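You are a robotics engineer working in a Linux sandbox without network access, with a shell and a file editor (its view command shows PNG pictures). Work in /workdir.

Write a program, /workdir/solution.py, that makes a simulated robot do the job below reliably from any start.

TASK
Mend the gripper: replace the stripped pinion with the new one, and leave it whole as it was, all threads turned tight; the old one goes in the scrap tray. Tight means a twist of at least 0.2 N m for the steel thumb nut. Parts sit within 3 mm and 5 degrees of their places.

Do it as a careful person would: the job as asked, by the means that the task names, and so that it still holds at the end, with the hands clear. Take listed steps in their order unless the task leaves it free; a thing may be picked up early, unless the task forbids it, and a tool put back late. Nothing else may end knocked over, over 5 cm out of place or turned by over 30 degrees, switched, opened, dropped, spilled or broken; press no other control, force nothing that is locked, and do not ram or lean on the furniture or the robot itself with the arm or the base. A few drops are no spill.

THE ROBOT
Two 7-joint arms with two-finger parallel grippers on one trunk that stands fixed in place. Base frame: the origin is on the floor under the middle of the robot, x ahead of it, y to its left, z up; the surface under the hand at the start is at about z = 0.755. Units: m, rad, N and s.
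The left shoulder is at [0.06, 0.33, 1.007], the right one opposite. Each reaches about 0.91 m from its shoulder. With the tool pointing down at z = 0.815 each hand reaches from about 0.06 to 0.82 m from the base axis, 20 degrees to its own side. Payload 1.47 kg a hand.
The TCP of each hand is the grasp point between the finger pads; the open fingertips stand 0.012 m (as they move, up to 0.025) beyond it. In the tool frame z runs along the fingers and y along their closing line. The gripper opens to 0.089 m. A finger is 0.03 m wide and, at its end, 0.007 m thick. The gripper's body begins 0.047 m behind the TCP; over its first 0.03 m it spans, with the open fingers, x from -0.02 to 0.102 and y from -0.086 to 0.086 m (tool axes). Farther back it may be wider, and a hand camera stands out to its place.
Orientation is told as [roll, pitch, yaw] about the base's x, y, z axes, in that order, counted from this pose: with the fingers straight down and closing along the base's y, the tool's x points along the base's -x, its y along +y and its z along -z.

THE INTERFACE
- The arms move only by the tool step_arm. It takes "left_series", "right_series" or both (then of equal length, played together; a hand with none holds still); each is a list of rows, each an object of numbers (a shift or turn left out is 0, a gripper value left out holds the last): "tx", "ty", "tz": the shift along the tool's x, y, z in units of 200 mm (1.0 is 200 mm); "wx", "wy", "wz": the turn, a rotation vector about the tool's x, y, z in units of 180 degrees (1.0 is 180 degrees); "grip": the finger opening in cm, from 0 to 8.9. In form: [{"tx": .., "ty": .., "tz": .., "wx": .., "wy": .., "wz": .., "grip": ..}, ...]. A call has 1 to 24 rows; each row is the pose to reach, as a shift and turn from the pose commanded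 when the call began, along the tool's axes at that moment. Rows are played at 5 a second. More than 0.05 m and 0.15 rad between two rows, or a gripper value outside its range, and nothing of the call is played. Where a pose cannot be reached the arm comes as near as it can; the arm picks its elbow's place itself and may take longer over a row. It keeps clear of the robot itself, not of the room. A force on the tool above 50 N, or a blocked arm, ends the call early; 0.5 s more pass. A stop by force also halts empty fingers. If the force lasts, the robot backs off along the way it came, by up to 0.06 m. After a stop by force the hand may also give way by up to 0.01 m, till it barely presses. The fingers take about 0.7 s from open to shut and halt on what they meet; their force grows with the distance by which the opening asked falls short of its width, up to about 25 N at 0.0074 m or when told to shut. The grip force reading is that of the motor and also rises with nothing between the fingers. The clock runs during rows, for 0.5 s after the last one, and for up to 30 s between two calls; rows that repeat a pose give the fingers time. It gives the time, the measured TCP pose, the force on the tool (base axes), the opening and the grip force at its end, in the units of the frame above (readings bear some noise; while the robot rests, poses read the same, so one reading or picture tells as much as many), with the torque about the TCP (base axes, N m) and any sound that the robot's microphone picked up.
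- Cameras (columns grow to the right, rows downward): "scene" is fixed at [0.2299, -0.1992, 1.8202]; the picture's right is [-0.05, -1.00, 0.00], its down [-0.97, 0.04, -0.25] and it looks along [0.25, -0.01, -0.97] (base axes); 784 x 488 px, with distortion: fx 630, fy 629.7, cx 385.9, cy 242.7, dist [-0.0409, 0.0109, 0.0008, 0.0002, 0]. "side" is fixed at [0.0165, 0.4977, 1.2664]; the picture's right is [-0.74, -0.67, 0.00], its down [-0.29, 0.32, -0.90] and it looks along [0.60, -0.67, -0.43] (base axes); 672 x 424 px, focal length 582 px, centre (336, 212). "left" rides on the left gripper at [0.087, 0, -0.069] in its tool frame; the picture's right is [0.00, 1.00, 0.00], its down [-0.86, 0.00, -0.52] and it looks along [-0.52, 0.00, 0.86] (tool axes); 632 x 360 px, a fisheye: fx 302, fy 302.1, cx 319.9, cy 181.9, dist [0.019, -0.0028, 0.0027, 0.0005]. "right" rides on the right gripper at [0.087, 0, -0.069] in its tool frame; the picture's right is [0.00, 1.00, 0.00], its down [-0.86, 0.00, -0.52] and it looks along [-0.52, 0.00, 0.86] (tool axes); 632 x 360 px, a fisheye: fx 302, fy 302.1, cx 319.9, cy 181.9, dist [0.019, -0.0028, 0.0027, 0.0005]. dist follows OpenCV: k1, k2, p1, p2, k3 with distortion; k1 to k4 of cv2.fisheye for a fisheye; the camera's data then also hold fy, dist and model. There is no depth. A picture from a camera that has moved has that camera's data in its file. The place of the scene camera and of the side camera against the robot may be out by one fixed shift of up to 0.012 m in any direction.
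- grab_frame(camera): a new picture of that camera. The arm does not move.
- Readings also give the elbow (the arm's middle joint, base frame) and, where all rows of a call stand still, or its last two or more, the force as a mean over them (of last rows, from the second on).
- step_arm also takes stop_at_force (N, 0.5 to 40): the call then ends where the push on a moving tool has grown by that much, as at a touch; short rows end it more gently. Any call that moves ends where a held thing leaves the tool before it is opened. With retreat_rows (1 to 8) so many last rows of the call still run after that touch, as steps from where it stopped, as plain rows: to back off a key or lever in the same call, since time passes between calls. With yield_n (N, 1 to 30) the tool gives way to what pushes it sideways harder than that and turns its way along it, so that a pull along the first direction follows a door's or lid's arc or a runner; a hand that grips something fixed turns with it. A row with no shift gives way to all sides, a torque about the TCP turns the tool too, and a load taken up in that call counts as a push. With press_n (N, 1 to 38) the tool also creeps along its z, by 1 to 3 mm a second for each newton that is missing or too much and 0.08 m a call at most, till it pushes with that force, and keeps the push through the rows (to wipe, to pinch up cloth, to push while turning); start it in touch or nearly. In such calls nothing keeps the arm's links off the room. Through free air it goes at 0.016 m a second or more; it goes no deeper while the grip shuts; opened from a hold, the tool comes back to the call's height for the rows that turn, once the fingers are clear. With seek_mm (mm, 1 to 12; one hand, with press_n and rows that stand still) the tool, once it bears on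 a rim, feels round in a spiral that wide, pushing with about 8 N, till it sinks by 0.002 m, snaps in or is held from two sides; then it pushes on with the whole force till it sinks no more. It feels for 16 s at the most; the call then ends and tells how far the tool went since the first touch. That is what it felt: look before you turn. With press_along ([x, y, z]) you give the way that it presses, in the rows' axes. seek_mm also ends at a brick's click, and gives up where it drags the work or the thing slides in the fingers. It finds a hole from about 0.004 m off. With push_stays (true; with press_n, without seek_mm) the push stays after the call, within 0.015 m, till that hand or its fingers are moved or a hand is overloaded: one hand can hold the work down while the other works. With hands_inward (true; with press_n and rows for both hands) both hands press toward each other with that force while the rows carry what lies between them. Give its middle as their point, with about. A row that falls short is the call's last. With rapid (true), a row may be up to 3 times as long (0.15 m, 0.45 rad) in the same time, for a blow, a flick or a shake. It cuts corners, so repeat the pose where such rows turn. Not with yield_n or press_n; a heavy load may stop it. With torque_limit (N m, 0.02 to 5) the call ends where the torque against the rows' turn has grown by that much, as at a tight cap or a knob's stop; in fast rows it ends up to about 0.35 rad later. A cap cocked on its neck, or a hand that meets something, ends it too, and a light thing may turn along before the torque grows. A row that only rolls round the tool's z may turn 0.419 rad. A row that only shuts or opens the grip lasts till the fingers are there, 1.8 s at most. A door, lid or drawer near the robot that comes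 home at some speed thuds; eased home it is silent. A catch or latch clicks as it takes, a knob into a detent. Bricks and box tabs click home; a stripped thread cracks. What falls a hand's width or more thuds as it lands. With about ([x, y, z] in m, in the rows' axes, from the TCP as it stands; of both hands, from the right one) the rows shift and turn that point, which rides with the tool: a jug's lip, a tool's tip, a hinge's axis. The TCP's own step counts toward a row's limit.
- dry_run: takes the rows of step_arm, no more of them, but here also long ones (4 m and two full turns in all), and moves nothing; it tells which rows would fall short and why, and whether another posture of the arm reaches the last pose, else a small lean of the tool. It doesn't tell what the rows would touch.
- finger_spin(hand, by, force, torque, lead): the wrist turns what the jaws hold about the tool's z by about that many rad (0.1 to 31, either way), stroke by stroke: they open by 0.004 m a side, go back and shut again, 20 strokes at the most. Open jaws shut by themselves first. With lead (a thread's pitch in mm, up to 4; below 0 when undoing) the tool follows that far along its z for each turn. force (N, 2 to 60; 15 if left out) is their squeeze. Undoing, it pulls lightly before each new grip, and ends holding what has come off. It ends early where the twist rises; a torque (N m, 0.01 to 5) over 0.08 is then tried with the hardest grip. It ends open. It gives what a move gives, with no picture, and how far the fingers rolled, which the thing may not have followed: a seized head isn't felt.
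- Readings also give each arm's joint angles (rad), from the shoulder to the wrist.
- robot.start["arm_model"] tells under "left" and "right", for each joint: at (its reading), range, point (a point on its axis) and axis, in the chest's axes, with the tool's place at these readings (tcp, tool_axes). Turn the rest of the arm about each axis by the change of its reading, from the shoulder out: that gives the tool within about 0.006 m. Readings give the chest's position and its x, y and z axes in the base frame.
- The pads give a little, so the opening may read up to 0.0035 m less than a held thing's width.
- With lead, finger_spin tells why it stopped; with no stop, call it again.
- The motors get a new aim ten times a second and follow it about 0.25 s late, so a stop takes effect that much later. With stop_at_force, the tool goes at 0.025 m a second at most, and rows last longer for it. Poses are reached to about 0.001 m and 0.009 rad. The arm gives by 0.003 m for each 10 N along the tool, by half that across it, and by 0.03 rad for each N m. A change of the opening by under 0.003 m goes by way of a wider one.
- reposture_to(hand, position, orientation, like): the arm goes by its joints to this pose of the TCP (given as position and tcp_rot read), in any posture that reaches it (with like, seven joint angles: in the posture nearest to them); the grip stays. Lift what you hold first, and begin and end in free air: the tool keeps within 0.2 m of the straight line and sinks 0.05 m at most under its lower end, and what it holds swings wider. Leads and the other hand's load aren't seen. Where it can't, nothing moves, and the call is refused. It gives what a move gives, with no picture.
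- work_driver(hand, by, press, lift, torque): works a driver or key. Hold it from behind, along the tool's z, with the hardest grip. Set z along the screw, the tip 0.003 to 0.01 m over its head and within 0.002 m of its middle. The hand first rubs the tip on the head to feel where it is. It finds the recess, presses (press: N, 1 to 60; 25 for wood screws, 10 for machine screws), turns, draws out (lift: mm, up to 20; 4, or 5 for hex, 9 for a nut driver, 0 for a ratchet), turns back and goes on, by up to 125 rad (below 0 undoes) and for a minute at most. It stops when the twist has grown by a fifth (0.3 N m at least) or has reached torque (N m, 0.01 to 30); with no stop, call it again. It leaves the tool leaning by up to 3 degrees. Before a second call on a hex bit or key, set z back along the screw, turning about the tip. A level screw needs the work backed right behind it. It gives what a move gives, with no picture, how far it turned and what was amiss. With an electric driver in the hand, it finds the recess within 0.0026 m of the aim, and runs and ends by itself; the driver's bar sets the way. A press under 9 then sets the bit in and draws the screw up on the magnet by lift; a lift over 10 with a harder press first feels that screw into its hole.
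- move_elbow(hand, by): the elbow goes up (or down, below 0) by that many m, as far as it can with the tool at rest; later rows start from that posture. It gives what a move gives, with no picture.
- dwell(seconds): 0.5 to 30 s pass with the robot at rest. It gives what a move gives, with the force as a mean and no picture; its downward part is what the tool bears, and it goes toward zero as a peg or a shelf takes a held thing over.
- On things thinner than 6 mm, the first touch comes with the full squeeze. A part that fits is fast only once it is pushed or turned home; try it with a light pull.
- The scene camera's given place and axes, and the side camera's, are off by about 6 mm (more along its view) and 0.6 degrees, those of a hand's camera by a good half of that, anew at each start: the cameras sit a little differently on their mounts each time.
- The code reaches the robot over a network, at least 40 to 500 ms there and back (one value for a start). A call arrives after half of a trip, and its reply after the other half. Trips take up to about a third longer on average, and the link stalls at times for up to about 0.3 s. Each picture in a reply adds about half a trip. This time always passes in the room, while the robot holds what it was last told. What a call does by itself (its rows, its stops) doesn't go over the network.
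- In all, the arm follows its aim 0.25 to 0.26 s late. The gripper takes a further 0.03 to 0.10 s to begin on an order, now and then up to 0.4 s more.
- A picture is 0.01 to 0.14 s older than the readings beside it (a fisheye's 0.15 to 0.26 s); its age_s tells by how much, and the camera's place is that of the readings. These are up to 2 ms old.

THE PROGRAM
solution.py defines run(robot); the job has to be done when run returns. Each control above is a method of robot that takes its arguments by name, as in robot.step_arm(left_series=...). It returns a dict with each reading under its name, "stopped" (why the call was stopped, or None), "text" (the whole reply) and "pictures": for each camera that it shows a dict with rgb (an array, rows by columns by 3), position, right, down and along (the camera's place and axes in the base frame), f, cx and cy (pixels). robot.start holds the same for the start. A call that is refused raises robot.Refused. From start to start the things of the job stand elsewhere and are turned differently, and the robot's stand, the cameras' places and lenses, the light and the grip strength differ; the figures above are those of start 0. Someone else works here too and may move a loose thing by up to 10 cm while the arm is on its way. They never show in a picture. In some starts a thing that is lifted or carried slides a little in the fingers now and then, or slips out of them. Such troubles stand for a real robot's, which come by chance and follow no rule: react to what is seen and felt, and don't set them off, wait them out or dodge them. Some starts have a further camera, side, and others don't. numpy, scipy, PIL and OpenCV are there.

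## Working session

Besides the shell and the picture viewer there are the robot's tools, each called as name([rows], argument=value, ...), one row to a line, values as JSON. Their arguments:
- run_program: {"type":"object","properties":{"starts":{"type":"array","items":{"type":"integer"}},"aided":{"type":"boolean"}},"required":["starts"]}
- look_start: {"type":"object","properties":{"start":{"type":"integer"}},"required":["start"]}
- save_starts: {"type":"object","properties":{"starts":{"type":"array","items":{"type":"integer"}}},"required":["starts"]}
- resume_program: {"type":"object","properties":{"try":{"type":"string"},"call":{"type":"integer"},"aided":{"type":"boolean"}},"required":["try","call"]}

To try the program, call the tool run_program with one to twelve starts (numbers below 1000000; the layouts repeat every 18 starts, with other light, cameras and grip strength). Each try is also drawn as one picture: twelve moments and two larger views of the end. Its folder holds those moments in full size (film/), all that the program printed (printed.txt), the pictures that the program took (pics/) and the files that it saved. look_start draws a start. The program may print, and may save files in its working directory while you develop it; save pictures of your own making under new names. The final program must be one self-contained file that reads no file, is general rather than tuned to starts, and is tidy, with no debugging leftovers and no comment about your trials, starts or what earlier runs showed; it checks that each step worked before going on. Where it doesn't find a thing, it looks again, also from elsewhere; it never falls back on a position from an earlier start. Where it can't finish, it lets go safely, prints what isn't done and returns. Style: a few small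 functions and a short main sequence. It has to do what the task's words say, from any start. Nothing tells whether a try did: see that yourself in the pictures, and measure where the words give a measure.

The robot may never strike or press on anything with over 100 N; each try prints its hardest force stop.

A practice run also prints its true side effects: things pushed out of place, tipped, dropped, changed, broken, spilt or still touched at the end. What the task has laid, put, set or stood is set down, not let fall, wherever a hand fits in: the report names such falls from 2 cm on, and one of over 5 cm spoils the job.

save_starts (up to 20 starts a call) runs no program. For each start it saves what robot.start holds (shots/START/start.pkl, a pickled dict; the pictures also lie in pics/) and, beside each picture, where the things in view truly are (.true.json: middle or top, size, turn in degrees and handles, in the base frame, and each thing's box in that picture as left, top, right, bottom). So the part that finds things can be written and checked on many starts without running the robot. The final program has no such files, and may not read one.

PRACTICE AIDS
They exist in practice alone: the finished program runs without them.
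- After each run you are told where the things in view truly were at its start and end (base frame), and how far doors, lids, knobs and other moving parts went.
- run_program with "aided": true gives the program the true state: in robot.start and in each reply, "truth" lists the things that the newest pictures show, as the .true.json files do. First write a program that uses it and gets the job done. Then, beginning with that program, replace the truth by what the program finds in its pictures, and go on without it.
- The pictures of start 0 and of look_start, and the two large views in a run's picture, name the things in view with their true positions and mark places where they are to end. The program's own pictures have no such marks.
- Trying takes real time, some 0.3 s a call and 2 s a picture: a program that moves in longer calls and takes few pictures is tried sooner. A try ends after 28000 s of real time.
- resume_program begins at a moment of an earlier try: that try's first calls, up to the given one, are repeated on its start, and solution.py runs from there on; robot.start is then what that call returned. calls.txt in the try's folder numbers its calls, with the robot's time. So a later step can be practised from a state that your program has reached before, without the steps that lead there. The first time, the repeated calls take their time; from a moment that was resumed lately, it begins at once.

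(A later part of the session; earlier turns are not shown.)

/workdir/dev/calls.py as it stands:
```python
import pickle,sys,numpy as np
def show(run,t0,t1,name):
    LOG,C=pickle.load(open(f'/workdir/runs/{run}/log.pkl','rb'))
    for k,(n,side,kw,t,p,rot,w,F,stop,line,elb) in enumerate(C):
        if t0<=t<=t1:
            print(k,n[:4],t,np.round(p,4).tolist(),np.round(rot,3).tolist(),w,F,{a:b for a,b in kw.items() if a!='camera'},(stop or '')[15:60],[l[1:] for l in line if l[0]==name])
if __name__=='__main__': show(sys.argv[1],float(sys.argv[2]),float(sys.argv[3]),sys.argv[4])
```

run_program(starts=[54,55,56,57,58,59,60,61,62,63,64,70], aided=true)

```text
start 54: the program ran to its end; ended at 733 s after 354 calls; force stops 0; side effects: none; picture: runs/025_start54/film.png
truly, at the start (base frame, m): pinion middle [0.458, -0.209, 0.767], turned 110.0 degrees; bearing bridge middle [0.62, -0.12, 0.857], turned -90.0 degrees; steel thumb nut middle [0.62, -0.068, 0.869], turned -90.0 degrees; steel thumb nut middle [0.62, -0.172, 0.869], turned -90.0 degrees; stripped pinion middle [0.62, -0.12, 0.827], turned -90.0 degrees; scrap top [0.58, 0.09, 0.759], turned -90.0 degrees; scrap tray middle [0.58, 0.09, 0.769], turned -90.0 degrees
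truly, at the end (base frame, m): pinion middle [0.458, -0.209, 0.767], turned 110.0 degrees; bronze sleeve middle [0.593, -0.391, 0.761], turned -90.0 degrees; bearing bridge middle [0.525, -0.416, 0.759], turned -90.0 degrees; steel thumb nut middle [0.524, -0.292, 0.762], turned -133.0 degrees; steel thumb nut middle [0.592, -0.324, 0.762], turned -148.0 degrees; stripped pinion middle [0.584, 0.093, 0.771], turned -90.0 degrees; scrap top [0.584, 0.093, 0.759], turned -90.0 degrees; scrap tray middle [0.584, 0.093, 0.769], turned -90.0 degrees; milk jug middle [0.985, 0.12, 0.79], turned 100.0 degrees
Starting afresh, as the stripped pinion is not seen in the tray.
Starting afresh, as the stripped pinion is not seen in the tray.
Starting afresh, as the stripped pinion is not seen in the tray.
Starting afresh, as the stripped pinion is not seen in the tray.
Starting afresh, as the stripped pinion is not seen in the tray.
Starting afresh, as the stripped pinion is not seen in the tray.
Starting afresh, as the stripped pinion is not seen in the tray.
Stopped, as the stripped pinion could not be moved. Not done: scrap the stripped pinion, fit the new pinion, fit the sleeve, fit the bridge, fit the right nut, fit the left nut.

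start 55: the program ran to its end; ended at 657 s after 365 calls; force stops 0; side effects: none; picture: runs/025_start55/film.png
truly, at the start (base frame, m): pinion middle [0.56, -0.319, 0.767], turned -78.0 degrees; bronze sleeve middle [0.57, -0.07, 0.845], turned -90.0 degrees; bearing bridge middle [0.57, -0.07, 0.857], turned -90.0 degrees; steel thumb nut middle [0.57, -0.018, 0.869], turned -90.0 degrees; steel thumb nut middle [0.57, -0.122, 0.869], turned -90.0 degrees; stripped pinion middle [0.57, -0.07, 0.827], turned -90.0 degrees; scrap top [0.546, 0.073, 0.763], turned -8.0 degrees; scrap tray middle [0.546, 0.074, 0.773], turned -8.0 degrees
truly, at the end (base frame, m): pinion middle [0.57, -0.07, 0.827], turned -180.0 degrees; bronze sleeve middle [0.431, -0.225, 0.763], turned -176.0 degrees; bearing bridge middle [0.501, -0.433, 0.759], turned -90.0 degrees; steel thumb nut middle [0.472, -0.261, 0.762], turned -172.0 degrees; steel thumb nut middle [0.477, -0.31, 0.762], turned -172.0 degrees; stripped pinion middle [0.545, 0.075, 0.775], turned -90.0 degrees; scrap top [0.546, 0.073, 0.763], turned -8.0 degrees; scrap tray middle [0.546, 0.074, 0.773], turned -8.0 degrees; gripper leaflet middle [0.731, -0.365, 0.888], turned -89.0 degrees
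Starting afresh, as the right hand was stopped in row 1 (right hand): the held thing left the tool; the commanded pose is now the measured one.
Starting afresh, as the right hand was stopped in row 6 (right hand): the held thing left the tool; the commanded pose is now the measured one.
Starting afresh, as the sleeve is not to be seen.
Starting afresh, as the sleeve is not to be seen.
Starting afresh, as the sleeve is not to be seen.
Starting afresh, as the sleeve is not to be seen.
Starting afresh, as the sleeve is no longer there.
Starting afresh, as the sleeve is no longer there.
Stopped, as the sleeve could not be moved. Not done: fit the sleeve, fit the bridge, fit the right nut, fit the left nut.

start 56: the program ran to its end; ended at 535 s after 281 calls; force stops 0; side effects: none; picture: runs/025_start56/film.png
truly, at the start (base frame, m): pinion middle [0.506, -0.244, 0.767], turned 65.0 degrees; bronze sleeve middle [0.62, -0.02, 0.845], turned -90.0 degrees; bearing bridge middle [0.62, -0.02, 0.857], turned -90.0 degrees; steel thumb nut middle [0.62, 0.032, 0.869], turned -90.0 degrees; steel thumb nut middle [0.62, -0.072, 0.869], turned -90.0 degrees; stripped pinion middle [0.62, -0.02, 0.827], turned -90.0 degrees; scrap top [0.608, 0.127, 0.763], turned 78.0 degrees; scrap tray middle [0.608, 0.128, 0.773], turned 78.0 degrees
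truly, at the end (base frame, m): pinion middle [0.506, -0.244, 0.767], turned 65.0 degrees; bronze sleeve middle [0.829, -0.14, 0.766], turned 164.0 degrees; bearing bridge middle [0.566, -0.419, 0.759], turned -90.0 degrees; steel thumb nut middle [0.577, -0.285, 0.762], turned 175.0 degrees; steel thumb nut middle [0.501, -0.322, 0.762], turned -135.0 degrees; stripped pinion middle [0.62, -0.02, 0.827], turned -90.0 degrees; scrap top [0.608, 0.127, 0.763], turned 78.0 degrees; gripper leaflet middle [0.742, -0.324, 0.888], turned -96.0 degrees; scrap tray middle [0.608, 0.128, 0.773], turned 78.0 degrees
Starting afresh, as the right hand was stopped in row 3 (right hand): the held thing left the tool; the commanded pose is now the measured one.
Starting afresh, as the sleeve is no longer there.
Starting afresh, as the sleeve is not to be seen.
Starting afresh, as the sleeve is no longer there.
Starting afresh, as the sleeve is no longer there.
Starting afresh, as the sleeve is not to be seen.
Starting afresh, as the sleeve is no longer there.
Stopped, as the sleeve could not be moved. Not done: lay_aside the sleeve, scrap the stripped pinion, fit the new pinion, fit the sleeve, fit the bridge, fit the right nut, fit the left nut.

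start 57: the program ran to its end; ended at 676 s after 373 calls; force stops 0; side effects: none; picture: runs/025_start57/film.png
truly, at the start (base frame, m): pinion middle [0.477, -0.061, 0.767], turned -10.0 degrees; bronze sleeve middle [0.52, 0.08, 0.845], turned -90.0 degrees; bearing bridge middle [0.52, 0.08, 0.857], turned -90.0 degrees; steel thumb nut middle [0.52, 0.132, 0.869], turned -90.0 degrees; steel thumb nut middle [0.52, 0.028, 0.869], turned -90.0 degrees; stripped pinion middle [0.52, 0.08, 0.827], turned -90.0 degrees; scrap top [0.48, 0.29, 0.759], turned -90.0 degrees; scrap tray middle [0.48, 0.29, 0.769], turned -90.0 degrees; gripper leaflet middle [0.658, -0.223, 0.888], turned -87.0 degrees
truly, at the end (base frame, m): 
Starting afresh, as the left hand was stopped in row 3 (left hand): the held thing left the tool; the commanded pose is now the measured one.
Starting afresh, as the stripped pinion is not seen in the tray.
Starting afresh, as the stripped pinion is not seen in the tray.
Starting afresh, as the stripped pinion is not seen in the tray.
Starting afresh, as the stripped pinion is not seen in the tray.
Starting afresh, as the stripped pinion is not seen in the tray.
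Starting afresh, as the stripped pinion is not seen in the tray.
Starting afresh, as the stripped pinion is not seen in the tray.
Stopped, as the stripped pinion could not be moved. Not done: scrap the stripped pinion, fit the new pinion, fit the sleeve, fit the bridge, fit the right nut, fit the left nut.

start 58: the program ran to its end; ended at 813 s after 417 calls; force stops 0; side effects: none; picture: runs/025_start58/film.png
truly, at the start (base frame, m): pinion middle [0.464, -0.298, 0.767], turned 81.0 degrees; bearing bridge middle [0.57, -0.07, 0.857], turned -90.0 degrees; steel thumb nut middle [0.57, -0.018, 0.869], turned -90.0 degrees; steel thumb nut middle [0.57, -0.122, 0.869], turned -90.0 degrees; stripped pinion middle [0.57, -0.07, 0.827], turned -90.0 degrees; scrap top [0.53, 0.14, 0.759], turned -90.0 degrees; gripper leaflet middle [0.66, -0.377, 0.888], turned -90.0 degrees; scrap tray middle [0.53, 0.14, 0.769], turned -90.0 degrees
truly, at the end (base frame, m): pinion middle [0.57, -0.07, 0.827], turned 92.0 degrees; bearing bridge middle [0.569, -0.07, 0.857], turned -90.0 degrees; steel thumb nut middle [0.57, -0.018, 0.869], turned 87.0 degrees; steel thumb nut middle [0.57, -0.122, 0.869], turned 165.0 degrees; stripped pinion middle [0.531, 0.14, 0.771], turned -90.0 degrees; scrap top [0.53, 0.14, 0.759], turned -90.0 degrees; scrap tray middle [0.53, 0.14, 0.769], turned -90.0 degrees; gripper leaflet middle [0.66, -0.377, 0.888], turned -90.0 degrees
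Starting afresh, as the left nut does not run down its thread.
All steps are done.

start 59: the program ran to its end; ended at 544 s after 351 calls; force stops 0; side effects: none; picture: runs/025_start59/film.png
truly, at the start (base frame, m): pinion middle [0.51, 0.238, 0.771], turned -94.0 degrees; bearing bridge middle [0.42, 0.23, 0.857], turned -90.0 degrees; steel thumb nut middle [0.42, 0.282, 0.869], turned -90.0 degrees; steel thumb nut middle [0.42, 0.178, 0.869], turned -90.0 degrees; stripped pinion middle [0.42, 0.23, 0.827], turned -90.0 degrees; scrap top [0.38, 0.44, 0.759], turned -90.0 degrees; gripper leaflet middle [0.501, -0.081, 0.888], turned -87.0 degrees; scrap tray middle [0.38, 0.44, 0.769], turned -90.0 degrees
truly, at the end (base frame, m): pinion middle [0.51, 0.238, 0.771], turned -94.0 degrees; bronze sleeve middle [0.508, 0.38, 0.761], turned -90.0 degrees; bearing bridge middle [0.321, 0.058, 0.759], turned -90.0 degrees; steel thumb nut middle [0.588, 0.199, 0.762], turned 129.0 degrees; steel thumb nut middle [0.584, 0.286, 0.762], turned 95.0 degrees; stripped pinion middle [0.385, 0.446, 0.771], turned -90.0 degrees; scrap top [0.384, 0.441, 0.759], turned -90.0 degrees; scrap tray middle [0.384, 0.441, 0.769], turned -90.0 degrees; milk jug middle [0.785, 0.47, 0.79], turned 100.0 degrees
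Starting afresh, as the stripped pinion is not seen in the tray.
Starting afresh, as the stripped pinion is not seen in the tray.
Starting afresh, as the stripped pinion is not seen in the tray.
Starting afresh, as the stripped pinion is not seen in the tray.
Starting afresh, as the stripped pinion is not seen in the tray.
Starting afresh, as the stripped pinion is not seen in the tray.
Starting afresh, as the stripped pinion is not seen in the tray.
Stopped, as the stripped pinion could not be moved. Not done: scrap the stripped pinion, fit the new pinion, fit the sleeve, fit the bridge, fit the right nut, fit the left nut.

start 60: the program ran to its end; ended at 706 s after 388 calls; force stops 0; side effects: none; picture: runs/025_start60/film.png
truly, at the start (base frame, m): pinion middle [0.419, -0.191, 0.767], turned 96.0 degrees; bearing bridge middle [0.52, -0.02, 0.857], turned -90.0 degrees; steel thumb nut middle [0.52, 0.032, 0.869], turned -90.0 degrees; steel thumb nut middle [0.52, -0.072, 0.869], turned -90.0 degrees; stripped pinion middle [0.52, -0.02, 0.827], turned -90.0 degrees; scrap top [0.48, 0.19, 0.759], turned -90.0 degrees; scrap tray middle [0.48, 0.19, 0.769], turned -90.0 degrees; gripper leaflet middle [0.628, -0.323, 0.888], turned -95.0 degrees
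truly, at the end (base frame, m): pinion middle [0.52, -0.02, 0.827], turned 90.0 degrees; bearing bridge middle [0.52, -0.02, 0.857], turned -90.0 degrees; steel thumb nut middle [0.52, 0.032, 0.869], turned -135.0 degrees; steel thumb nut middle [0.52, -0.072, 0.869], turned 105.0 degrees; stripped pinion middle [0.48, 0.19, 0.771], turned -98.0 degrees; scrap top [0.48, 0.19, 0.759], turned -90.0 degrees; scrap tray middle [0.48, 0.19, 0.769], turned -90.0 degrees; gripper leaflet middle [0.628, -0.323, 0.888], turned -95.0 degrees
Starting afresh, as the new pinion is no longer there.
All steps are done.

start 61: the program ran to its end; ended at 554 s after 320 calls; force stops 0; side effects: none; picture: runs/025_start61/film.png
truly, at the start (base frame, m): pinion middle [0.369, -0.2, 0.767], turned 51.0 degrees; bronze sleeve middle [0.47, -0.07, 0.845], turned -90.0 degrees; bearing bridge middle [0.47, -0.07, 0.857], turned -90.0 degrees; steel thumb nut middle [0.47, -0.018, 0.869], turned -90.0 degrees; steel thumb nut middle [0.47, -0.122, 0.869], turned -90.0 degrees; stripped pinion middle [0.47, -0.07, 0.827], turned -90.0 degrees; scrap top [0.43, 0.14, 0.759], turned -90.0 degrees; scrap tray middle [0.43, 0.14, 0.769], turned -90.0 degrees; gripper leaflet middle [0.605, -0.383, 0.888], turned -93.0 degrees
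truly, at the end (base frame, m): pinion middle [0.369, -0.2, 0.767], turned 51.0 degrees; bronze sleeve middle [0.633, -0.098, 0.761], turned -90.0 degrees; bearing bridge middle [0.429, -0.39, 0.759], turned -90.0 degrees; steel thumb nut middle [0.425, -0.265, 0.762], turned -129.0 degrees; steel thumb nut middle [0.331, 0.031, 0.762], turned -107.0 degrees; stripped pinion middle [0.433, 0.145, 0.771], turned -90.0 degrees; scrap top [0.432, 0.143, 0.759], turned -90.0 degrees; scrap tray middle [0.432, 0.143, 0.769], turned -90.0 degrees; milk jug middle [0.835, 0.17, 0.79], turned 100.0 degrees
Starting afresh, as the stripped pinion is not seen in the tray.
Starting afresh, as the stripped pinion is not seen in the tray.
Starting afresh, as the stripped pinion is not seen in the tray.
Starting afresh, as the stripped pinion is not seen in the tray.
Starting afresh, as the stripped pinion is not seen in the tray.
Starting afresh, as the stripped pinion is not seen in the tray.
Starting afresh, as the stripped pinion is not seen in the tray.
Stopped, as the stripped pinion could not be moved. Not done: scrap the stripped pinion, fit the new pinion, fit the sleeve, fit the bridge, fit the right nut, fit the left nut.

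start 62: the program ran to its end; ended at 576 s after 368 calls; force stops 0; side effects: none; picture: runs/025_start62/film.png
truly, at the start (base frame, m): pinion middle [0.539, -0.131, 0.767], turned -76.0 degrees; bronze sleeve middle [0.62, 0.03, 0.845], turned -90.0 degrees; bearing bridge middle [0.62, 0.03, 0.857], turned -90.0 degrees; steel thumb nut middle [0.62, 0.082, 0.869], turned -90.0 degrees; steel thumb nut middle [0.62, -0.022, 0.869], turned -90.0 degrees; stripped pinion middle [0.62, 0.03, 0.827], turned -90.0 degrees; scrap top [0.58, 0.24, 0.759], turned -90.0 degrees; scrap tray middle [0.58, 0.24, 0.769], turned -90.0 degrees
truly, at the end (base frame, m): pinion middle [0.539, -0.131, 0.767], turned -76.0 degrees; bronze sleeve middle [0.571, 0.39, 0.761], turned -90.0 degrees; bearing bridge middle [0.456, -0.102, 0.759], turned -90.0 degrees; steel thumb nut middle [0.476, 0.136, 0.762], turned -164.0 degrees; steel thumb nut middle [0.642, 0.386, 0.762], turned 124.0 degrees; stripped pinion middle [0.587, 0.244, 0.771], turned -91.0 degrees; scrap top [0.584, 0.239, 0.759], turned -90.0 degrees; scrap tray middle [0.584, 0.239, 0.769], turned -90.0 degrees; milk jug middle [0.985, 0.27, 0.79], turned 100.0 degrees
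Starting afresh, as the stripped pinion is not seen in the tray.
Starting afresh, as the stripped pinion is not seen in the tray.
Starting afresh, as the stripped pinion is not seen in the tray.
Starting afresh, as the stripped pinion is not seen in the tray.
Starting afresh, as the stripped pinion is not seen in the tray.
Starting afresh, as the stripped pinion is not seen in the tray.
Starting afresh, as the stripped pinion is not seen in the tray.
Stopped, as the stripped pinion could not be moved. Not done: scrap the stripped pinion, fit the new pinion, fit the sleeve, fit the bridge, fit the right nut, fit the left nut.

start 63: the program ran to its end; ended at 689 s after 368 calls; force stops 0; side effects: none; picture: runs/025_start63/film.png
truly, at the start (base frame, m): pinion middle [0.47, -0.107, 0.767], turned -68.0 degrees; bearing bridge middle [0.57, -0.02, 0.857], turned -90.0 degrees; steel thumb nut middle [0.57, 0.032, 0.869], turned -90.0 degrees; steel thumb nut middle [0.57, -0.072, 0.869], turned -90.0 degrees; stripped pinion middle [0.57, -0.02, 0.827], turned -90.0 degrees; scrap top [0.53, 0.19, 0.759], turned -90.0 degrees; scrap tray middle [0.53, 0.19, 0.769], turned -90.0 degrees; gripper leaflet middle [0.712, -0.327, 0.888], turned -89.0 degrees
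truly, at the end (base frame, m): pinion middle [0.57, -0.02, 0.827], turned -92.0 degrees; bearing bridge middle [0.57, -0.02, 0.857], turned -90.0 degrees; steel thumb nut middle [0.57, 0.032, 0.869], turned 152.0 degrees; steel thumb nut middle [0.57, -0.072, 0.869], turned -128.0 degrees; stripped pinion middle [0.51, 0.171, 0.771], turned -96.0 degrees; scrap top [0.53, 0.19, 0.759], turned -90.0 degrees; scrap tray middle [0.53, 0.19, 0.769], turned -90.0 degrees; gripper leaflet middle [0.712, -0.327, 0.888], turned -89.0 degrees
All steps are done.

start 64: the program ran to its end; ended at 743 s after 328 calls; force stops 0; side effects: none; picture: runs/025_start64/film.png
truly, at the start (base frame, m): pinion middle [0.445, -0.241, 0.767], turned -167.0 degrees; bearing bridge middle [0.62, 0.03, 0.857], turned -90.0 degrees; steel thumb nut middle [0.62, 0.082, 0.869], turned -90.0 degrees; steel thumb nut middle [0.62, -0.022, 0.869], turned -90.0 degrees; stripped pinion middle [0.62, 0.03, 0.827], turned -90.0 degrees; scrap top [0.604, 0.166, 0.764], turned -11.0 degrees; scrap tray middle [0.604, 0.167, 0.773], turned -11.0 degrees
truly, at the end (base frame, m): pinion middle [0.52, -0.003, 0.767], turned 173.0 degrees; bronze sleeve middle [0.641, 0.377, 0.761], turned -90.0 degrees; bearing bridge middle [0.569, 0.378, 0.759], turned -90.0 degrees; steel thumb nut middle [0.646, 0.309, 0.762], turned -170.0 degrees; steel thumb nut middle [0.501, 0.29, 0.762], turned 127.0 degrees; stripped pinion middle [0.604, 0.165, 0.776], turned -90.0 degrees; scrap top [0.604, 0.166, 0.764], turned -11.0 degrees; scrap tray middle [0.604, 0.167, 0.773], turned -11.0 degrees; gripper leaflet middle [0.78, -0.288, 0.888], turned -89.0 degrees
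Starting afresh, as the new pinion is no longer there.
Starting afresh, as the left hand was stopped in row 8 (left hand): the held thing left the tool; the commanded pose is now the measured one.
Starting afresh, as the new pinion is not to be seen.
Starting afresh, as the new pinion is not to be seen.
Starting afresh, as the new pinion is not to be seen.
Starting afresh, as the new pinion is not to be seen.
Starting afresh, as the new pinion is not to be seen.
Stopped, as the new pinion could not be moved. Not done: fit the new pinion, fit the sleeve, fit the bridge, fit the right nut, fit the left nut.

start 70: the program ran to its end; ended at 398 s after 172 calls; force stops 0; side effects: gr nut0 on the floor; picture: runs/025_start70/film.png
truly, at the start (base frame, m): pinion middle [0.503, -0.114, 0.767], turned -97.0 degrees; bronze sleeve middle [0.52, 0.03, 0.845], turned -90.0 degrees; bearing bridge middle [0.52, 0.03, 0.857], turned -90.0 degrees; steel thumb nut middle [0.52, 0.082, 0.869], turned -90.0 degrees; steel thumb nut middle [0.52, -0.022, 0.869], turned -90.0 degrees; stripped pinion middle [0.52, 0.03, 0.827], turned -90.0 degrees; scrap top [0.48, 0.24, 0.759], turned -90.0 degrees; scrap tray middle [0.48, 0.24, 0.769], turned -90.0 degrees; gripper leaflet middle [0.669, -0.275, 0.888], turned -90.0 degrees
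truly, at the end (base frame, m): pinion middle [0.503, -0.114, 0.767], turned -97.0 degrees; bronze sleeve middle [0.52, 0.03, 0.845], turned -90.0 degrees; bearing bridge middle [0.52, 0.03, 0.857], turned -90.0 degrees; steel thumb nut middle [-0.91, 0.97, 0.013], turned -20.0 degrees; steel thumb nut middle [0.52, -0.022, 0.869], turned -90.0 degrees; stripped pinion middle [0.52, 0.03, 0.827], turned -90.0 degrees; scrap top [0.476, 0.241, 0.759], turned -88.0 degrees; scrap tray middle [0.476, 0.241, 0.769], turned -88.0 degrees; gripper leaflet middle [0.669, -0.275, 0.888], turned -90.0 degrees
Starting afresh, as the left hand was stopped in row 8 (left hand): the held thing left the tool; the commanded pose is now the measured one.
Starting afresh, as the left nut is not to be seen.
Starting afresh, as the left nut is not to be seen.
Starting afresh, as the left nut is not to be seen.
Starting afresh, as the left nut is not to be seen.
Starting afresh, as the left nut is not to be seen.
Starting afresh, as the left nut is not to be seen.
Stopped, as the left nut could not be moved. Not done: lay_aside the left nut, lay_aside the right nut, lay_aside the bridge, lay_aside the sleeve, scrap the stripped pinion, fit the new pinion, fit the sleeve, fit the bridge, fit the right nut, fit the left nut.
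```

```bash
cd /workdir; cp solution.py dev/sol_025.py; head -150 runs/025_start54/notes.txt | cut -c1-200
```

```text
[   0    0.0] > survey 
[   0    0.0]   > find_gripper 
[   0    0.0]     = find_patch <[0.615, -0.12, 0.853] yaw 85.0 s 0.80>  
[   1    5.4]     > use right
[   3    9.6]     PIC 0
[   4    9.6]     = find_patch <[0.615, -0.123, 0.853] yaw 85.0 s 0.87>  
[   4    9.6]     = find_edges <[0.618, -0.069, 0.862] yaw 0.0 s 1.23>  
[   4    9.6]     = find_edges <[0.6169, -0.1695, 0.862] yaw 0.0 s 0.95>  
[   5   12.6]   PIC 1
[   7   15.7]   PIC 2
[   9   18.8]   PIC 3
[  11   23.2]   PIC 4
[  14   30.4]   PIC 5
[  16   32.7]   PIC 6
[  18   36.3]   PIC 7
[  20   40.9]   PIC 8
[  21   40.9]   = find_edges <[0.6025, -0.0707, 0.862] yaw 0.0 s -0.00>  
[  21   40.9]   = find_edges <[0.6319, -0.1757, 0.862] yaw 0.0 s -0.00>  
[  21   40.9]   = find_edges <[0.6187, -0.069, 0.862] yaw 0.0 s 1.22>  
[  21   40.9]   = find_edges <[0.6174, -0.1696, 0.862] yaw 0.0 s 0.93>  
[  21   40.9]   = find_edges <[0.6183, -0.0625, 0.862] yaw 0.0 s 0.98>  
[  21   40.9]   = find_edges <[0.6176, -0.1624, 0.862] yaw 0.0 s 0.75>  
[  21   40.9]   = find_edges <[0.6158, -0.064, 0.862] yaw 0.0 s 1.17>  
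[  21   40.9]   = find_edges <[0.615, -0.1647, 0.862] yaw 0.0 s 0.90>  
[  21   40.9]   = find_edges <[0.6228, -0.0719, 0.862] yaw 0.0 s 1.41>  
[  21   40.9]   = find_edges <[0.6221, -0.1724, 0.862] yaw 0.0 s 1.39>  
[  21   40.9]   = find_edges <[0.6231, -0.0724, 0.862] yaw 0.0 s 1.24>  
[  21   40.9]   = find_edges <[0.6223, -0.1716, 0.862] yaw 0.0 s 1.18>  
[  21   40.9]   = find_edges <[0.624, -0.0692, 0.862] yaw 0.0 s 1.32>  
[  21   40.9]   = find_edges <[0.6231, -0.1682, 0.862] yaw 0.0 s 1.23>  
[  21   40.9]   = find_edges <[0.6176, -0.0679, 0.862] yaw 0.0 s 1.30>  
[  21   40.9]   = find_edges <[0.6169, -0.1671, 0.862] yaw 0.0 s 1.19>  
[  21   40.9]   = find_edges <[0.6126, -0.0708, 0.862] yaw 0.0 s -0.00>  
[  21   40.9]   = find_edges <[0.6127, -0.1748, 0.862] yaw 0.0 s -0.00>  
[  21   40.9]   = find_edges <[0.62, -0.0684, 0.862] yaw 0.0 s 1.14>  
[  21   40.9]   = find_edges <[0.6199, -0.1721, 0.862] yaw 0.0 s 0.92>  
[  21   40.9]   = find_edges <[0.6199, -0.0685, 0.862] yaw 0.0 s 0.95>  
[  21   40.9]   = find_edges <[0.6203, -0.1728, 0.862] yaw 0.0 s 0.74>  
[  21   40.9]   = find_edges <[0.6199, -0.0683, 0.862] yaw 0.0 s 1.14>  
[  21   40.9]   = find_edges <[0.62, -0.172, 0.862] yaw 0.0 s 0.86>  
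[  21   40.9]   = find_edges <[0.6199, -0.0684, 0.862] yaw 0.0 s 1.30>  
[  21   40.9]   = find_edges <[0.62, -0.1723, 0.862] yaw 0.0 s 1.32>  
[  21   40.9]   = find_edges <[0.6203, -0.0683, 0.862] yaw 0.0 s 1.21>  
[  21   40.9]   = find_edges <[0.62, -0.1726, 0.862] yaw 0.0 s 1.40>  
[  21   40.9]   = find_edges <[0.6201, -0.0685, 0.862] yaw 0.0 s 1.26>  
[  21   40.9]   = find_edges <[0.6201, -0.1727, 0.862] yaw 0.0 s 1.34>  
[  21   40.9]   = find_edges <[0.6203, -0.0683, 0.862] yaw 0.0 s 1.23>  
[  21   40.9]   = find_edges <[0.6203, -0.1725, 0.862] yaw 0.0 s 1.25>  
[  21   40.9]   = find_edges <[0.6166, -0.0699, 0.862] yaw 0.0 s -0.00>  
[  21   40.9]   = find_edges <[0.6166, -0.1739, 0.862] yaw 0.0 s -0.00>  
[  21   40.9]   = find_edges <[0.6199, -0.0684, 0.862] yaw 0.0 s 1.15>  
[  21   40.9]   = find_edges <[0.6198, -0.1722, 0.862] yaw 0.0 s 0.92>  
[  21   40.9]   = find_edges <[0.6199, -0.0686, 0.862] yaw 0.0 s 0.95>  
[  21   40.9]   = find_edges <[0.6202, -0.1729, 0.862] yaw 0.0 s 0.74>  
[  21   40.9]   = find_edges <[0.6199, -0.0683, 0.862] yaw 0.0 s 1.14>  
[  21   40.9]   = find_edges <[0.6199, -0.1719, 0.862] yaw 0.0 s 0.86>  
[  21   40.9]   = find_edges <[0.6199, -0.0684, 0.862] yaw 0.0 s 1.30>  
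[  21   40.9]   = find_edges <[0.62, -0.1722, 0.862] yaw 0.0 s 1.32>  
[  21   40.9]   = find_edges <[0.6204, -0.0683, 0.862] yaw 0.0 s 1.22>  
[  21   40.9]   = find_edges <[0.6201, -0.1726, 0.862] yaw 0.0 s 1.39>  
[  21   40.9]   = find_edges <[0.6202, -0.0685, 0.862] yaw 0.0 s 1.25>  
[  21   40.9]   = find_edges <[0.6201, -0.1726, 0.862] yaw 0.0 s 1.34>  
[  21   40.9]   = find_edges <[0.6202, -0.0683, 0.862] yaw 0.0 s 1.24>  
[  21   40.9]   = find_edges <[0.6202, -0.1725, 0.862] yaw 0.0 s 1.24>  
[  21   40.9]   = calibrate None mount [-4.1, 1.3, -5.9, -4.7, 7.1, -6.0] origin [0.6201, -0.1204, 0.755] yaw 89.97 cpu 1.5
[  21   40.9]   > measure_table 
[  24   55.0]     STOP [0.6199, -0.0997, 0.8864] stopped in row 4 (right hand): the force on the tool changed by as much as was asked; the commanded pose now l
[  26   56.6]   = find_edges <[0.6046, -0.0719, 0.862] yaw 0.0 s -0.00>  
[  26   56.6]   = find_edges <[0.6256, -0.1895, 0.862] yaw 0.0 s 0.13>  
[  26   56.6]   = find_edges <[0.6199, -0.0684, 0.862] yaw 0.0 s 1.14>  
[  26   56.6]   = find_edges <[0.6198, -0.1722, 0.862] yaw 0.0 s 0.92>  
[  26   56.6]   = find_edges <[0.6199, -0.0686, 0.862] yaw 0.0 s 0.94>  
[  26   56.6]   = find_edges <[0.6202, -0.1731, 0.862] yaw 0.0 s 0.74>  
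[  26   56.6]   = find_edges <[0.6198, -0.0683, 0.862] yaw 0.0 s 1.15>  
[  26   56.6]   = find_edges <[0.6199, -0.1718, 0.862] yaw 0.0 s 0.86>  
[  26   56.6]   = find_edges <[0.6199, -0.0684, 0.862] yaw 0.0 s 1.30>  
[  26   56.6]   = find_edges <[0.62, -0.1722, 0.862] yaw 0.0 s 1.32>  
[  26   56.6]   = find_edges <[0.6204, -0.0683, 0.862] yaw 0.0 s 1.22>  
[  26   56.6]   = find_edges <[0.6201, -0.1726, 0.862] yaw 0.0 s 1.39>  
[  26   56.6]   = find_edges <[0.6201, -0.0685, 0.862] yaw 0.0 s 1.26>  
[  26   56.6]   = find_edges <[0.6201, -0.1726, 0.862] yaw 0.0 s 1.34>  
[  26   56.6]   = find_edges <[0.6201, -0.0683, 0.862] yaw 0.0 s 1.24>  
[  26   56.6]   = find_edges <[0.6202, -0.1725, 0.862] yaw 0.0 s 1.24>  
[  26   56.6]   = find_edges <[0.6126, -0.0709, 0.862] yaw 0.0 s -0.00>  
[  26   56.6]   = find_edges <[0.6126, -0.1749, 0.862] yaw 0.0 s -0.00>  
[  26   56.6]   = find_edges <[0.6199, -0.0684, 0.862] yaw 0.0 s 1.14>  
[  26   56.6]   = find_edges <[0.6198, -0.1722, 0.862] yaw 0.0 s 0.92>  
[  26   56.6]   = find_edges <[0.6199, -0.0686, 0.862] yaw 0.0 s 0.94>  
[  26   56.6]   = find_edges <[0.6202, -0.1729, 0.862] yaw 0.0 s 0.74>  
[  26   56.6]   = find_edges <[0.6198, -0.0683, 0.862] yaw 0.0 s 1.14>  
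[  26   56.6]   = find_edges <[0.6198, -0.1719, 0.862] yaw 0.0 s 0.86>  
[  26   56.6]   = find_edges <[0.62, -0.0684, 0.862] yaw 0.0 s 1.30>  
[  26   56.6]   = find_edges <[0.62, -0.1722, 0.862] yaw 0.0 s 1.32>  
[  26   56.6]   = find_edges <[0.6204, -0.0683, 0.862] yaw 0.0 s 1.22>  
[  26   56.6]   = find_edges <[0.6201, -0.1726, 0.862] yaw 0.0 s 1.39>  
[  26   56.6]   = find_edges <[0.6202, -0.0685, 0.862] yaw 0.0 s 1.26>  
[  26   56.6]   = find_edges <[0.6201, -0.1726, 0.862] yaw 0.0 s 1.34>  
[  26   56.6]   = find_edges <[0.6201, -0.0683, 0.862] yaw 0.0 s 1.24>  
[  26   56.6]   = find_edges <[0.6202, -0.1725, 0.862] yaw 0.0 s 1.24>  
[  26   56.6]   = find_edges <[0.6166, -0.0699, 0.862] yaw 0.0 s -0.00>  
[  26   56.6]   = find_edges <[0.6166, -0.1739, 0.862] yaw 0.0 s -0.00>  
[  26   56.6]   = find_edges <[0.6199, -0.0684, 0.862] yaw 0.0 s 1.14>  
[  26   56.6]   = find_edges <[0.6198, -0.1721, 0.862] yaw 0.0 s 0.92>  
[  26   56.6]   = find_edges <[0.6199, -0.0686, 0.862] yaw 0.0 s 0.94>  
[  26   56.6]   = find_edges <[0.6202, -0.1729, 0.862] yaw 0.0 s 0.74>  
[  26   56.6]   = find_edges <[0.6198, -0.0683, 0.862] yaw 0.0 s 1.15>  
[  26   56.6]   = find_edges <[0.6199, -0.1718, 0.862] yaw 0.0 s 0.86>  
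[  26   56.6]   = find_edges <[0.62, -0.0684, 0.862] yaw 0.0 s 1.30>  
[  26   56.6]   = find_edges <[0.62, -0.1722, 0.862] yaw 0.0 s 1.32>  
[  26   56.6]   = find_edges <[0.6204, -0.0683, 0.862] yaw 0.0 s 1.22>  
[  26   56.6]   = find_edges <[0.6201, -0.1726, 0.862] yaw 0.0 s 1.39>  
[  26   56.6]   = find_edges <[0.6201, -0.0685, 0.862] yaw 0.0 s 1.25>  
[  26   56.6]   = find_edges <[0.6201, -0.1726, 0.862] yaw 0.0 s 1.34>  
[  26   56.6]   = find_edges <[0.6201, -0.0683, 0.862] yaw 0.0 s 1.24>  
[  26   56.6]   = find_edges <[0.6202, -0.1725, 0.862] yaw 0.0 s 1.24>  
[  26   56.6]   = calibrate None mount [-4.0, 1.3, -5.9, -4.7, 6.8, -5.9] origin [0.6201, -0.1204, 0.755] yaw 89.99 cpu 1.6
[  26   56.6]   = find_patch <[0.8962, -0.1485, 0.755] yaw 45.0 s 0.01>  
[  26   56.6]   = find_patch <[0.6151, 0.0287, 0.755] yaw 45.0 s 0.02>  
[  26   56.6]   = find_patch <[0.5801, 0.0896, 0.755] yaw 90.0 s 0.69>  
[  26   56.6]   = find_patch <[0.5801, 0.0896, 0.755] yaw 90.0 s 0.96>  
[  26   56.6]   = find_patch <[0.5801, 0.0876, 0.755] yaw 90.0 s 0.96>  
[  26   56.6]   = find_patch <[0.5801, 0.0876, 0.755] yaw 90.0 s 0.97>  
[  26   56.6]   = find_patch <[0.9217, -0.3804, 0.755] yaw 145.0 s 0.10>  
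[  26   56.6]   = find_patch <[0.5801, 0.0836, 0.755] yaw 90.0 s 0.99>  
[  26   56.6]   = find_tray True  cpu 2.9
[  26   56.6]   > search new pinion(table [0.6201, -0.1204, 0.755] 90)
[  26   56.6]     = look <[0.8819, -0.1468, 0.755] yaw 85.2 s 0.29>  cpu 3.6
[  26   56.6]     = look <[0.4578, -0.2097, 0.755] yaw 20.6 s 0.73>  cpu 3.8
[  26   56.6]     = look <[0.6232, 0.034, 0.755] yaw 27.4 s 0.43>  cpu 3.6
[  26   56.6]     = look <[0.4586, -0.209, 0.755] yaw 20.2 s 0.79>  cpu 3.7
[  26   56.6]     = look <[0.4577, -0.2092, 0.755] yaw 20.0 s 0.67>  cpu 3.6
[  26   56.6]     = look <[0.4577, -0.2096, 0.755] yaw 20.0 s 0.73>  cpu 3.5
[  26   56.6]     = look <[0.4846, -0.1936, 0.755] yaw 31.1 s 0.38>  cpu 3.6
[  26   56.6]     = look <[0.5327, 0.0369, 0.755] yaw 78.7 s 0.36>  cpu 3.4
[  26   56.6]     = accept True new pinion(table [0.4586, -0.209, 0.755] 20) TRUE off [-0.6, 0.0, 0.0] yaw 110.0 tilt 0 
[  26   56.6]   < search True  cpu 28.6
[  26   56.6] > transfer left nut(seat [0.6201, -0.0684, 0.755] 90) lay_aside
[  26   56.6]   > take left nut(seat [0.6201, -0.0684, 0.755] 90)
[  26   56.6]     > use right
[  26   56.6]     > find_seated left nut(seat [0.6201, -0.0684, 0.755] 90)
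[  27   88.1]       PIC 9
[  28   88.1]       = find_height <[0.6204, -0.0684, 0.8619] yaw 0.0 s 1.21>  
[  28   88.1]     < find_seated True left nut(seat [0.6201, -0.0684, 0.862] 0) TRUE off [-0.1, 0.4, 0.0] yaw -90.0 tilt 0 
[  28   88.1]     > reach_for left nut(seat [0.6201, -0.0684, 0.862] 0) 1.5706
[  31   93.1]       = settle None err [0.1, -0.1, 0.3] 
[  34   98.0]       = settle None err [-0.2, 0.3, -0.1] 
[  34   98.0]     > unscrew left nut(seat [0.6201, -0.0684, 0.862] 0)
[  34   98.0]       > turn_nut left nut(seat [0.6201, -0.0684, 0.862] 0) 39.5841
[  64  190.1]       < turn_nut inf  
[  66  192.8]       = settle None err [0.0, 0.1, 0.2] 
```

```bash
cd /workdir; python dev/events.py 025 | cut -c1-260
```

```text
== /workdir/runs/025_start54
== /workdir/runs/025_start55
  136 t307.4 DROP bearing bridge [ 0.568 -0.07   0.909]->[ 0.498 -0.454  0.759] yaw -90.0->-93.0 tilt 0 hand [ 0.568 -0.072  0.932]->[ 0.501 -0.436  0.932] w 0.0242 
  159 t336.2 SLIDE bearing bridge [-0.4  0.7 -3.3] tilt 0->0 {}
  204 t401.1 SLIDE stripped pinion [ 0.3 -0.1 -0.7] tilt 0->3 {'stop_at_force': 3}
  247 t468.9 DROP bronze sleeve [ 0.404 -0.184  0.911]->[ 0.431 -0.225  0.763] yaw -90.0->-176.0 tilt 90 hand [ 0.404 -0.186  0.932]->[ 0.57  -0.07   0.933] w 0.0121 stopped in row 6 (right hand): the held thing left
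  247 t468.9 MOVED steel thumb nut [ 0.474 -0.238  0.762]->[ 0.472 -0.261  0.762] yaw 157.0->-172.0 tilt 0 hand [ 0.404 -0.186  0.932]->[ 0.57  -0.07   0.933] w 0.0121 stopped in row 6 (right hand): the held thing left
== /workdir/runs/025_start56
  157 t339.6 DROP bronze sleeve [ 0.619 -0.019  0.87 ]->[ 0.83  -0.14   0.766] yaw -90.0->164.0 tilt 90 hand [ 0.618 -0.019  0.891]->[ 0.619 -0.021  0.933] w 0.0126 stopped in row 3 (right hand): the held thing left
== /workdir/runs/025_start57
  171 t374.9 DROP bronze sleeve [0.519 0.08  0.873]->[0.354 0.037 0.761] yaw -90.0->147.0 tilt 180 hand [0.519 0.08  0.894]->[0.519 0.08  0.933] w 0.0125 stopped in row 3 (left hand): the held thing left 
== /workdir/runs/025_start58
  133 t306.9 SLIDE bearing bridge [ 0.  -0.  -3.9] tilt 1->0 {}
  336 t642.5 SLIDE steel thumb nut [0.6 0.4 3. ] tilt 1->0 {'press_n': 10, 'seek_mm': 5}
== /workdir/runs/025_start59
== /workdir/runs/025_start60
  176 t363.6 MOVED pinion [ 0.419 -0.191  0.767]->[ 0.369 -0.197  0.767] yaw 96.0->96.0 tilt 0 hand [ 0.419 -0.191  0.933]->[ 0.418 -0.192  0.838] w 0.0329 
  235 t436.2 SLIDE bronze sleeve [-0.3 -0.4 -0.3] tilt 1->8 {'stop_at_force': 6}
  238 t448.7 SLIDE bronze sleeve [ 0.  -0.2  0.8] tilt 7->2 {'press_n': 8}
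== /workdir/runs/025_start61
== /workdir/runs/025_start62
== /workdir/runs/025_start63
== /workdir/runs/025_start64
  198 t441.3 SLIDE stripped pinion [ 0.6 -0.  -0.1] tilt 0->3 {'stop_at_force': 3}
  229 t505.8 MOVED pinion [ 0.46  -0.081  0.767]->[ 0.513 -0.084  0.767] yaw -166.0->-171.0 tilt 0 hand [ 0.458 -0.082  0.932]->[ 0.456 -0.081  0.839] w 0.033 
  230 t505.8 MOVED pinion [ 0.513 -0.084  0.767]->[ 0.547 -0.085  0.767] yaw -171.0->-172.0 tilt 0 hand [ 0.456 -0.081  0.839]->[ 0.456 -0.081  0.839] w 0.033 
  253 t544.1 DROP pinion [ 0.546 -0.087  0.908]->[ 0.52  -0.003  0.767] yaw -172.0->173.0 tilt 0 hand [ 0.546 -0.087  0.934]->[ 0.566 -0.054  0.932] w 0.0159 stopped in row 8 (left hand): the held thing left 
== /workdir/runs/025_start70
  82 t212.4 DROP steel thumb nut [0.52  0.083 0.911]->[0.267 0.535 0.764] yaw 23.0->-14.0 tilt 86 hand [0.52  0.084 0.932]->[0.588 0.144 0.931] w 0.0219 stopped in row 8 (left hand): the held thing left 
  83 t214.5 MOVED steel thumb nut [0.267 0.535 0.764]->[-0.34   0.763  0.013] yaw -14.0->-20.0 tilt 90 hand [0.588 0.144 0.931]->[0.587 0.142 0.93 ] w 0.0219 
  84 t215.8 MOVED steel thumb nut [-0.34   0.763  0.013]->[-0.599  0.858  0.013] yaw -20.0->-20.0 tilt 90 hand [0.587 0.142 0.93 ]->[0.587 0.142 0.93 ] w 0.0391 
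  85 t217.2 MOVED steel thumb nut [-0.599  0.858  0.013]->[-0.788  0.926  0.013] yaw -20.0->160.0 tilt 90 hand [0.587 0.142 0.93 ]->[0.586 0.143 0.933] w 0.0391 
  86 t219.4 MOVED steel thumb nut [-0.788  0.926  0.013]->[-0.908  0.97   0.013] yaw 160.0->-20.0 tilt 90 hand [0.586 0.143 0.933]->[0.521 0.08  0.932] w 0.0391 
```

```bash
cd /workdir; python dev/events.py 017 | grep -v "^==" | grep DROP | cut -c1-260;  python dev/events.py 016 | grep DROP | cut -c1-260; echo; python dev/calls.py 025_start56 330 345 "bronze sleeve" | cut -c1-250; echo; python dev/calls.py 025_start55 300 318 "bearing bridge" | cut -c1-250
```

```text
  227 t394.7 DROP pinion [0.614 0.41  0.909]->[0.583 0.388 0.767] yaw -10.0->-17.0 tilt 0 hand [0.614 0.41  0.935]->[0.475 0.28  0.934] w 0.0001 stopped in row 7 (left hand): the held thing left 
  317 t521.6 DROP steel thumb nut [ 0.448 -0.139  0.771]->[ 0.186 -0.136  0.058] yaw -18.0->-43.0 tilt 56 hand [ 0.448 -0.14   0.792]->[ 0.447 -0.139  0.932] w 0.0 
  142 t257.8 DROP bearing bridge [0.619 0.03  0.883]->[ 0.57  -0.073  0.799] yaw -90.0->-36.0 tilt 149 hand [0.619 0.03  0.906]->[0.619 0.032 0.935] w 0.0047 
  281 t458.2 DROP bearing bridge [ 0.384 -0.142  0.911]->[ 0.415 -0.105  0.759] yaw -90.0->-90.0 tilt 0 hand [ 0.384 -0.142  0.934]->[0.509 0.013 0.932] w 0.0001 stopped in row 7 (left hand): the held thing left 
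  277 t470.4 DROP pinion [ 0.459 -0.21   0.906]->[ 0.488 -0.194  0.767] yaw 110.0->135.0 tilt 0 hand [ 0.458 -0.21   0.932]->[ 0.517 -0.177  0.932] w 0.0 stopped in row 10 (right hand): the held thing lef

149 step 330.3 [0.6189, -0.021, 0.8664] [0.002, 0.004, -1.569] 0.0296 [-0.2, -0.6, 0.3] {'stop_at_force': 5}  [(0.62, -0.02, 0.845, -90.0, 0)]
150 step 331.3 [0.6189, -0.0194, 0.8679] [0.002, 0.004, -1.569] 0.0296 [0.8, 0.4, -0.3] {}  [(0.62, -0.02, 0.845, -90.0, 0)]
151 step 332.3 [0.6203, -0.0204, 0.8667] [0.002, 0.004, -1.569] 0.0296 [0.3, -0.6, 0.4] {}  [(0.62, -0.02, 0.845, -90.0, 0)]
152 step 333.3 [0.6189, -0.0195, 0.8665] [0.004, 0.004, -1.569] 0.0296 [-0.7, 0.4, 0.1] {}  [(0.62, -0.02, 0.845, -90.0, 0)]
153 step 334.3 [0.619, -0.0196, 0.8664] [0.002, 0.004, -1.569] 0.0296 [-1.3, -0.8, 0.6] {}  [(0.62, -0.02, 0.845, -90.0, 0)]
154 step 335.3 [0.6197, -0.0204, 0.8666] [0.002, 0.004, -1.569] 0.016 [-0.5, -0.1, 0.5] {}  [(0.62, -0.02, 0.845, -90.0, 0)]
155 grab 335.3 [0.6197, -0.0204, 0.8666] [0.002, 0.004, -1.569] 0.016 [-0.5, -0.1, 0.5] {}  [(0.62, -0.02, 0.845, -90.0, 0)]
156 step 337.7 [0.6185, -0.0192, 0.8908] [0.002, 0.004, -1.569] 0.016 [-0.9, -0.4, 0.1] {'stop_at_force': 9}  [(0.619, -0.019, 0.87, -90.0, 0)]
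157 step 339.6 [0.6191, -0.0214, 0.9326] [0.004, 0.004, -1.569] 0.0126 [0.3, 0.1, 0.2] {} 3 (right hand): the held thing left the tool; [(0.83, -0.14, 0.766, 164.0, 90)]
158 dwel 341.2 [0.6191, -0.0214, 0.9325] [0.004, 0.004, -1.569] 0.0126 [0.0, 0.0, 0.1] {'seconds': 1}  [(0.829, -0.14, 0.766, 164.0, 90)]
159 step 342.2 [0.6191, -0.0215, 0.9326] [0.004, 0.004, -1.569] 0.0293 [0.3, -0.7, 0.1] {}  [(0.829, -0.14, 0.766, 164.0, 90)]
160 step 343.2 [0.6188, -0.0194, 0.9333] [-0.002, -0.003, -1.569] 0.0293 [0.1, 0.2, -0.2] {}  [(0.829, -0.14, 0.766, 164.0, 90)]
161 grab 343.2 [0.6188, -0.0194, 0.9333] [-0.002, -0.003, -1.569] 0.0293 [0.1, 0.2, -0.2] {}  [(0.829, -0.14, 0.766, 164.0, 90)]
162 step 344.5 [0.6191, -0.0216, 0.9327] [-0.003, -0.003, -1.569] 0.0293 [0.4, 1.1, -0.9] {}  [(0.829, -0.14, 0.766, 164.0, 90)]
163 grab 344.5 [0.6191, -0.0216, 0.9327] [-0.003, -0.003, -1.569] 0.0293 [0.4, 1.1, -0.9] {}  [(0.829, -0.14, 0.766, 164.0, 90)]

132 step 300.6 [0.57, -0.0712, 0.8799] [0.002, 0.003, -1.576] 0.028 [-0.1, 0.4, -0.1] {}  [(0.57, -0.07, 0.858, -90.0, 0)]
133 grab 300.6 [0.57, -0.0712, 0.8799] [0.002, 0.003, -1.576] 0.028 [-0.1, 0.4, -0.1] {}  [(0.57, -0.07, 0.858, -90.0, 0)]
134 step 303.1 [0.5696, -0.0704, 0.9053] [0.002, 0.003, -1.576] 0.028 [-0.1, 0.6, 0.0] {'stop_at_force': 9}  [(0.57, -0.069, 0.883, -90.0, 0)]
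135 step 304.1 [0.5684, -0.0716, 0.9318] [0.002, 0.003, -1.576] 0.028 [0.3, -0.4, -1.2] {}  [(0.568, -0.07, 0.909, -90.0, 0)]
136 step 307.4 [0.5007, -0.4355, 0.9318] [0.0, 0.002, -1.578] 0.0242 [-0.3, 0.5, -0.2] {}  [(0.498, -0.454, 0.759, -93.0, 0)]
137 step 308.2 [0.5004, -0.4355, 0.9302] [-0.005, 0.002, -1.578] 0.0242 [0.7, 0.5, -2.3] {} 1 (right hand): the held thing left the tool; [(0.498, -0.454, 0.759, -93.0, 0)]
138 dwel 309.8 [0.5009, -0.4355, 0.9319] [0.0, 0.002, -1.578] 0.0242 [0.5, 0.2, 0.3] {'seconds': 1}  [(0.498, -0.454, 0.759, -93.0, 0)]
139 step 310.8 [0.5009, -0.4355, 0.9319] [-0.002, 0.002, -1.578] 0.0407 [0.1, 0.4, -0.4] {}  [(0.498, -0.454, 0.759, -93.0, 0)]
140 step 313.8 [0.5703, -0.0684, 0.931] [-0.002, 0.002, -1.578] 0.0407 [-0.4, -0.7, 0.1] {}  [(0.498, -0.454, 0.759, -93.0, 0)]
141 grab 313.8 [0.5703, -0.0684, 0.931] [-0.002, 0.002, -1.578] 0.0407 [-0.4, -0.7, 0.1] {}  [(0.498, -0.454, 0.759, -93.0, 0)]
142 step 317.0 [0.5015, -0.4377, 0.9321] [0.0, 0.002, -1.58] 0.0407 [0.0, -0.1, 0.2] {}  [(0.498, -0.454, 0.759, -93.0, 0)]
143 grab 317.0 [0.5015, -0.4377, 0.9321] [0.0, 0.002, -1.58] 0.0407 [0.0, -0.1, 0.2] {}  [(0.498, -0.454, 0.759, -93.0, 0)]
```

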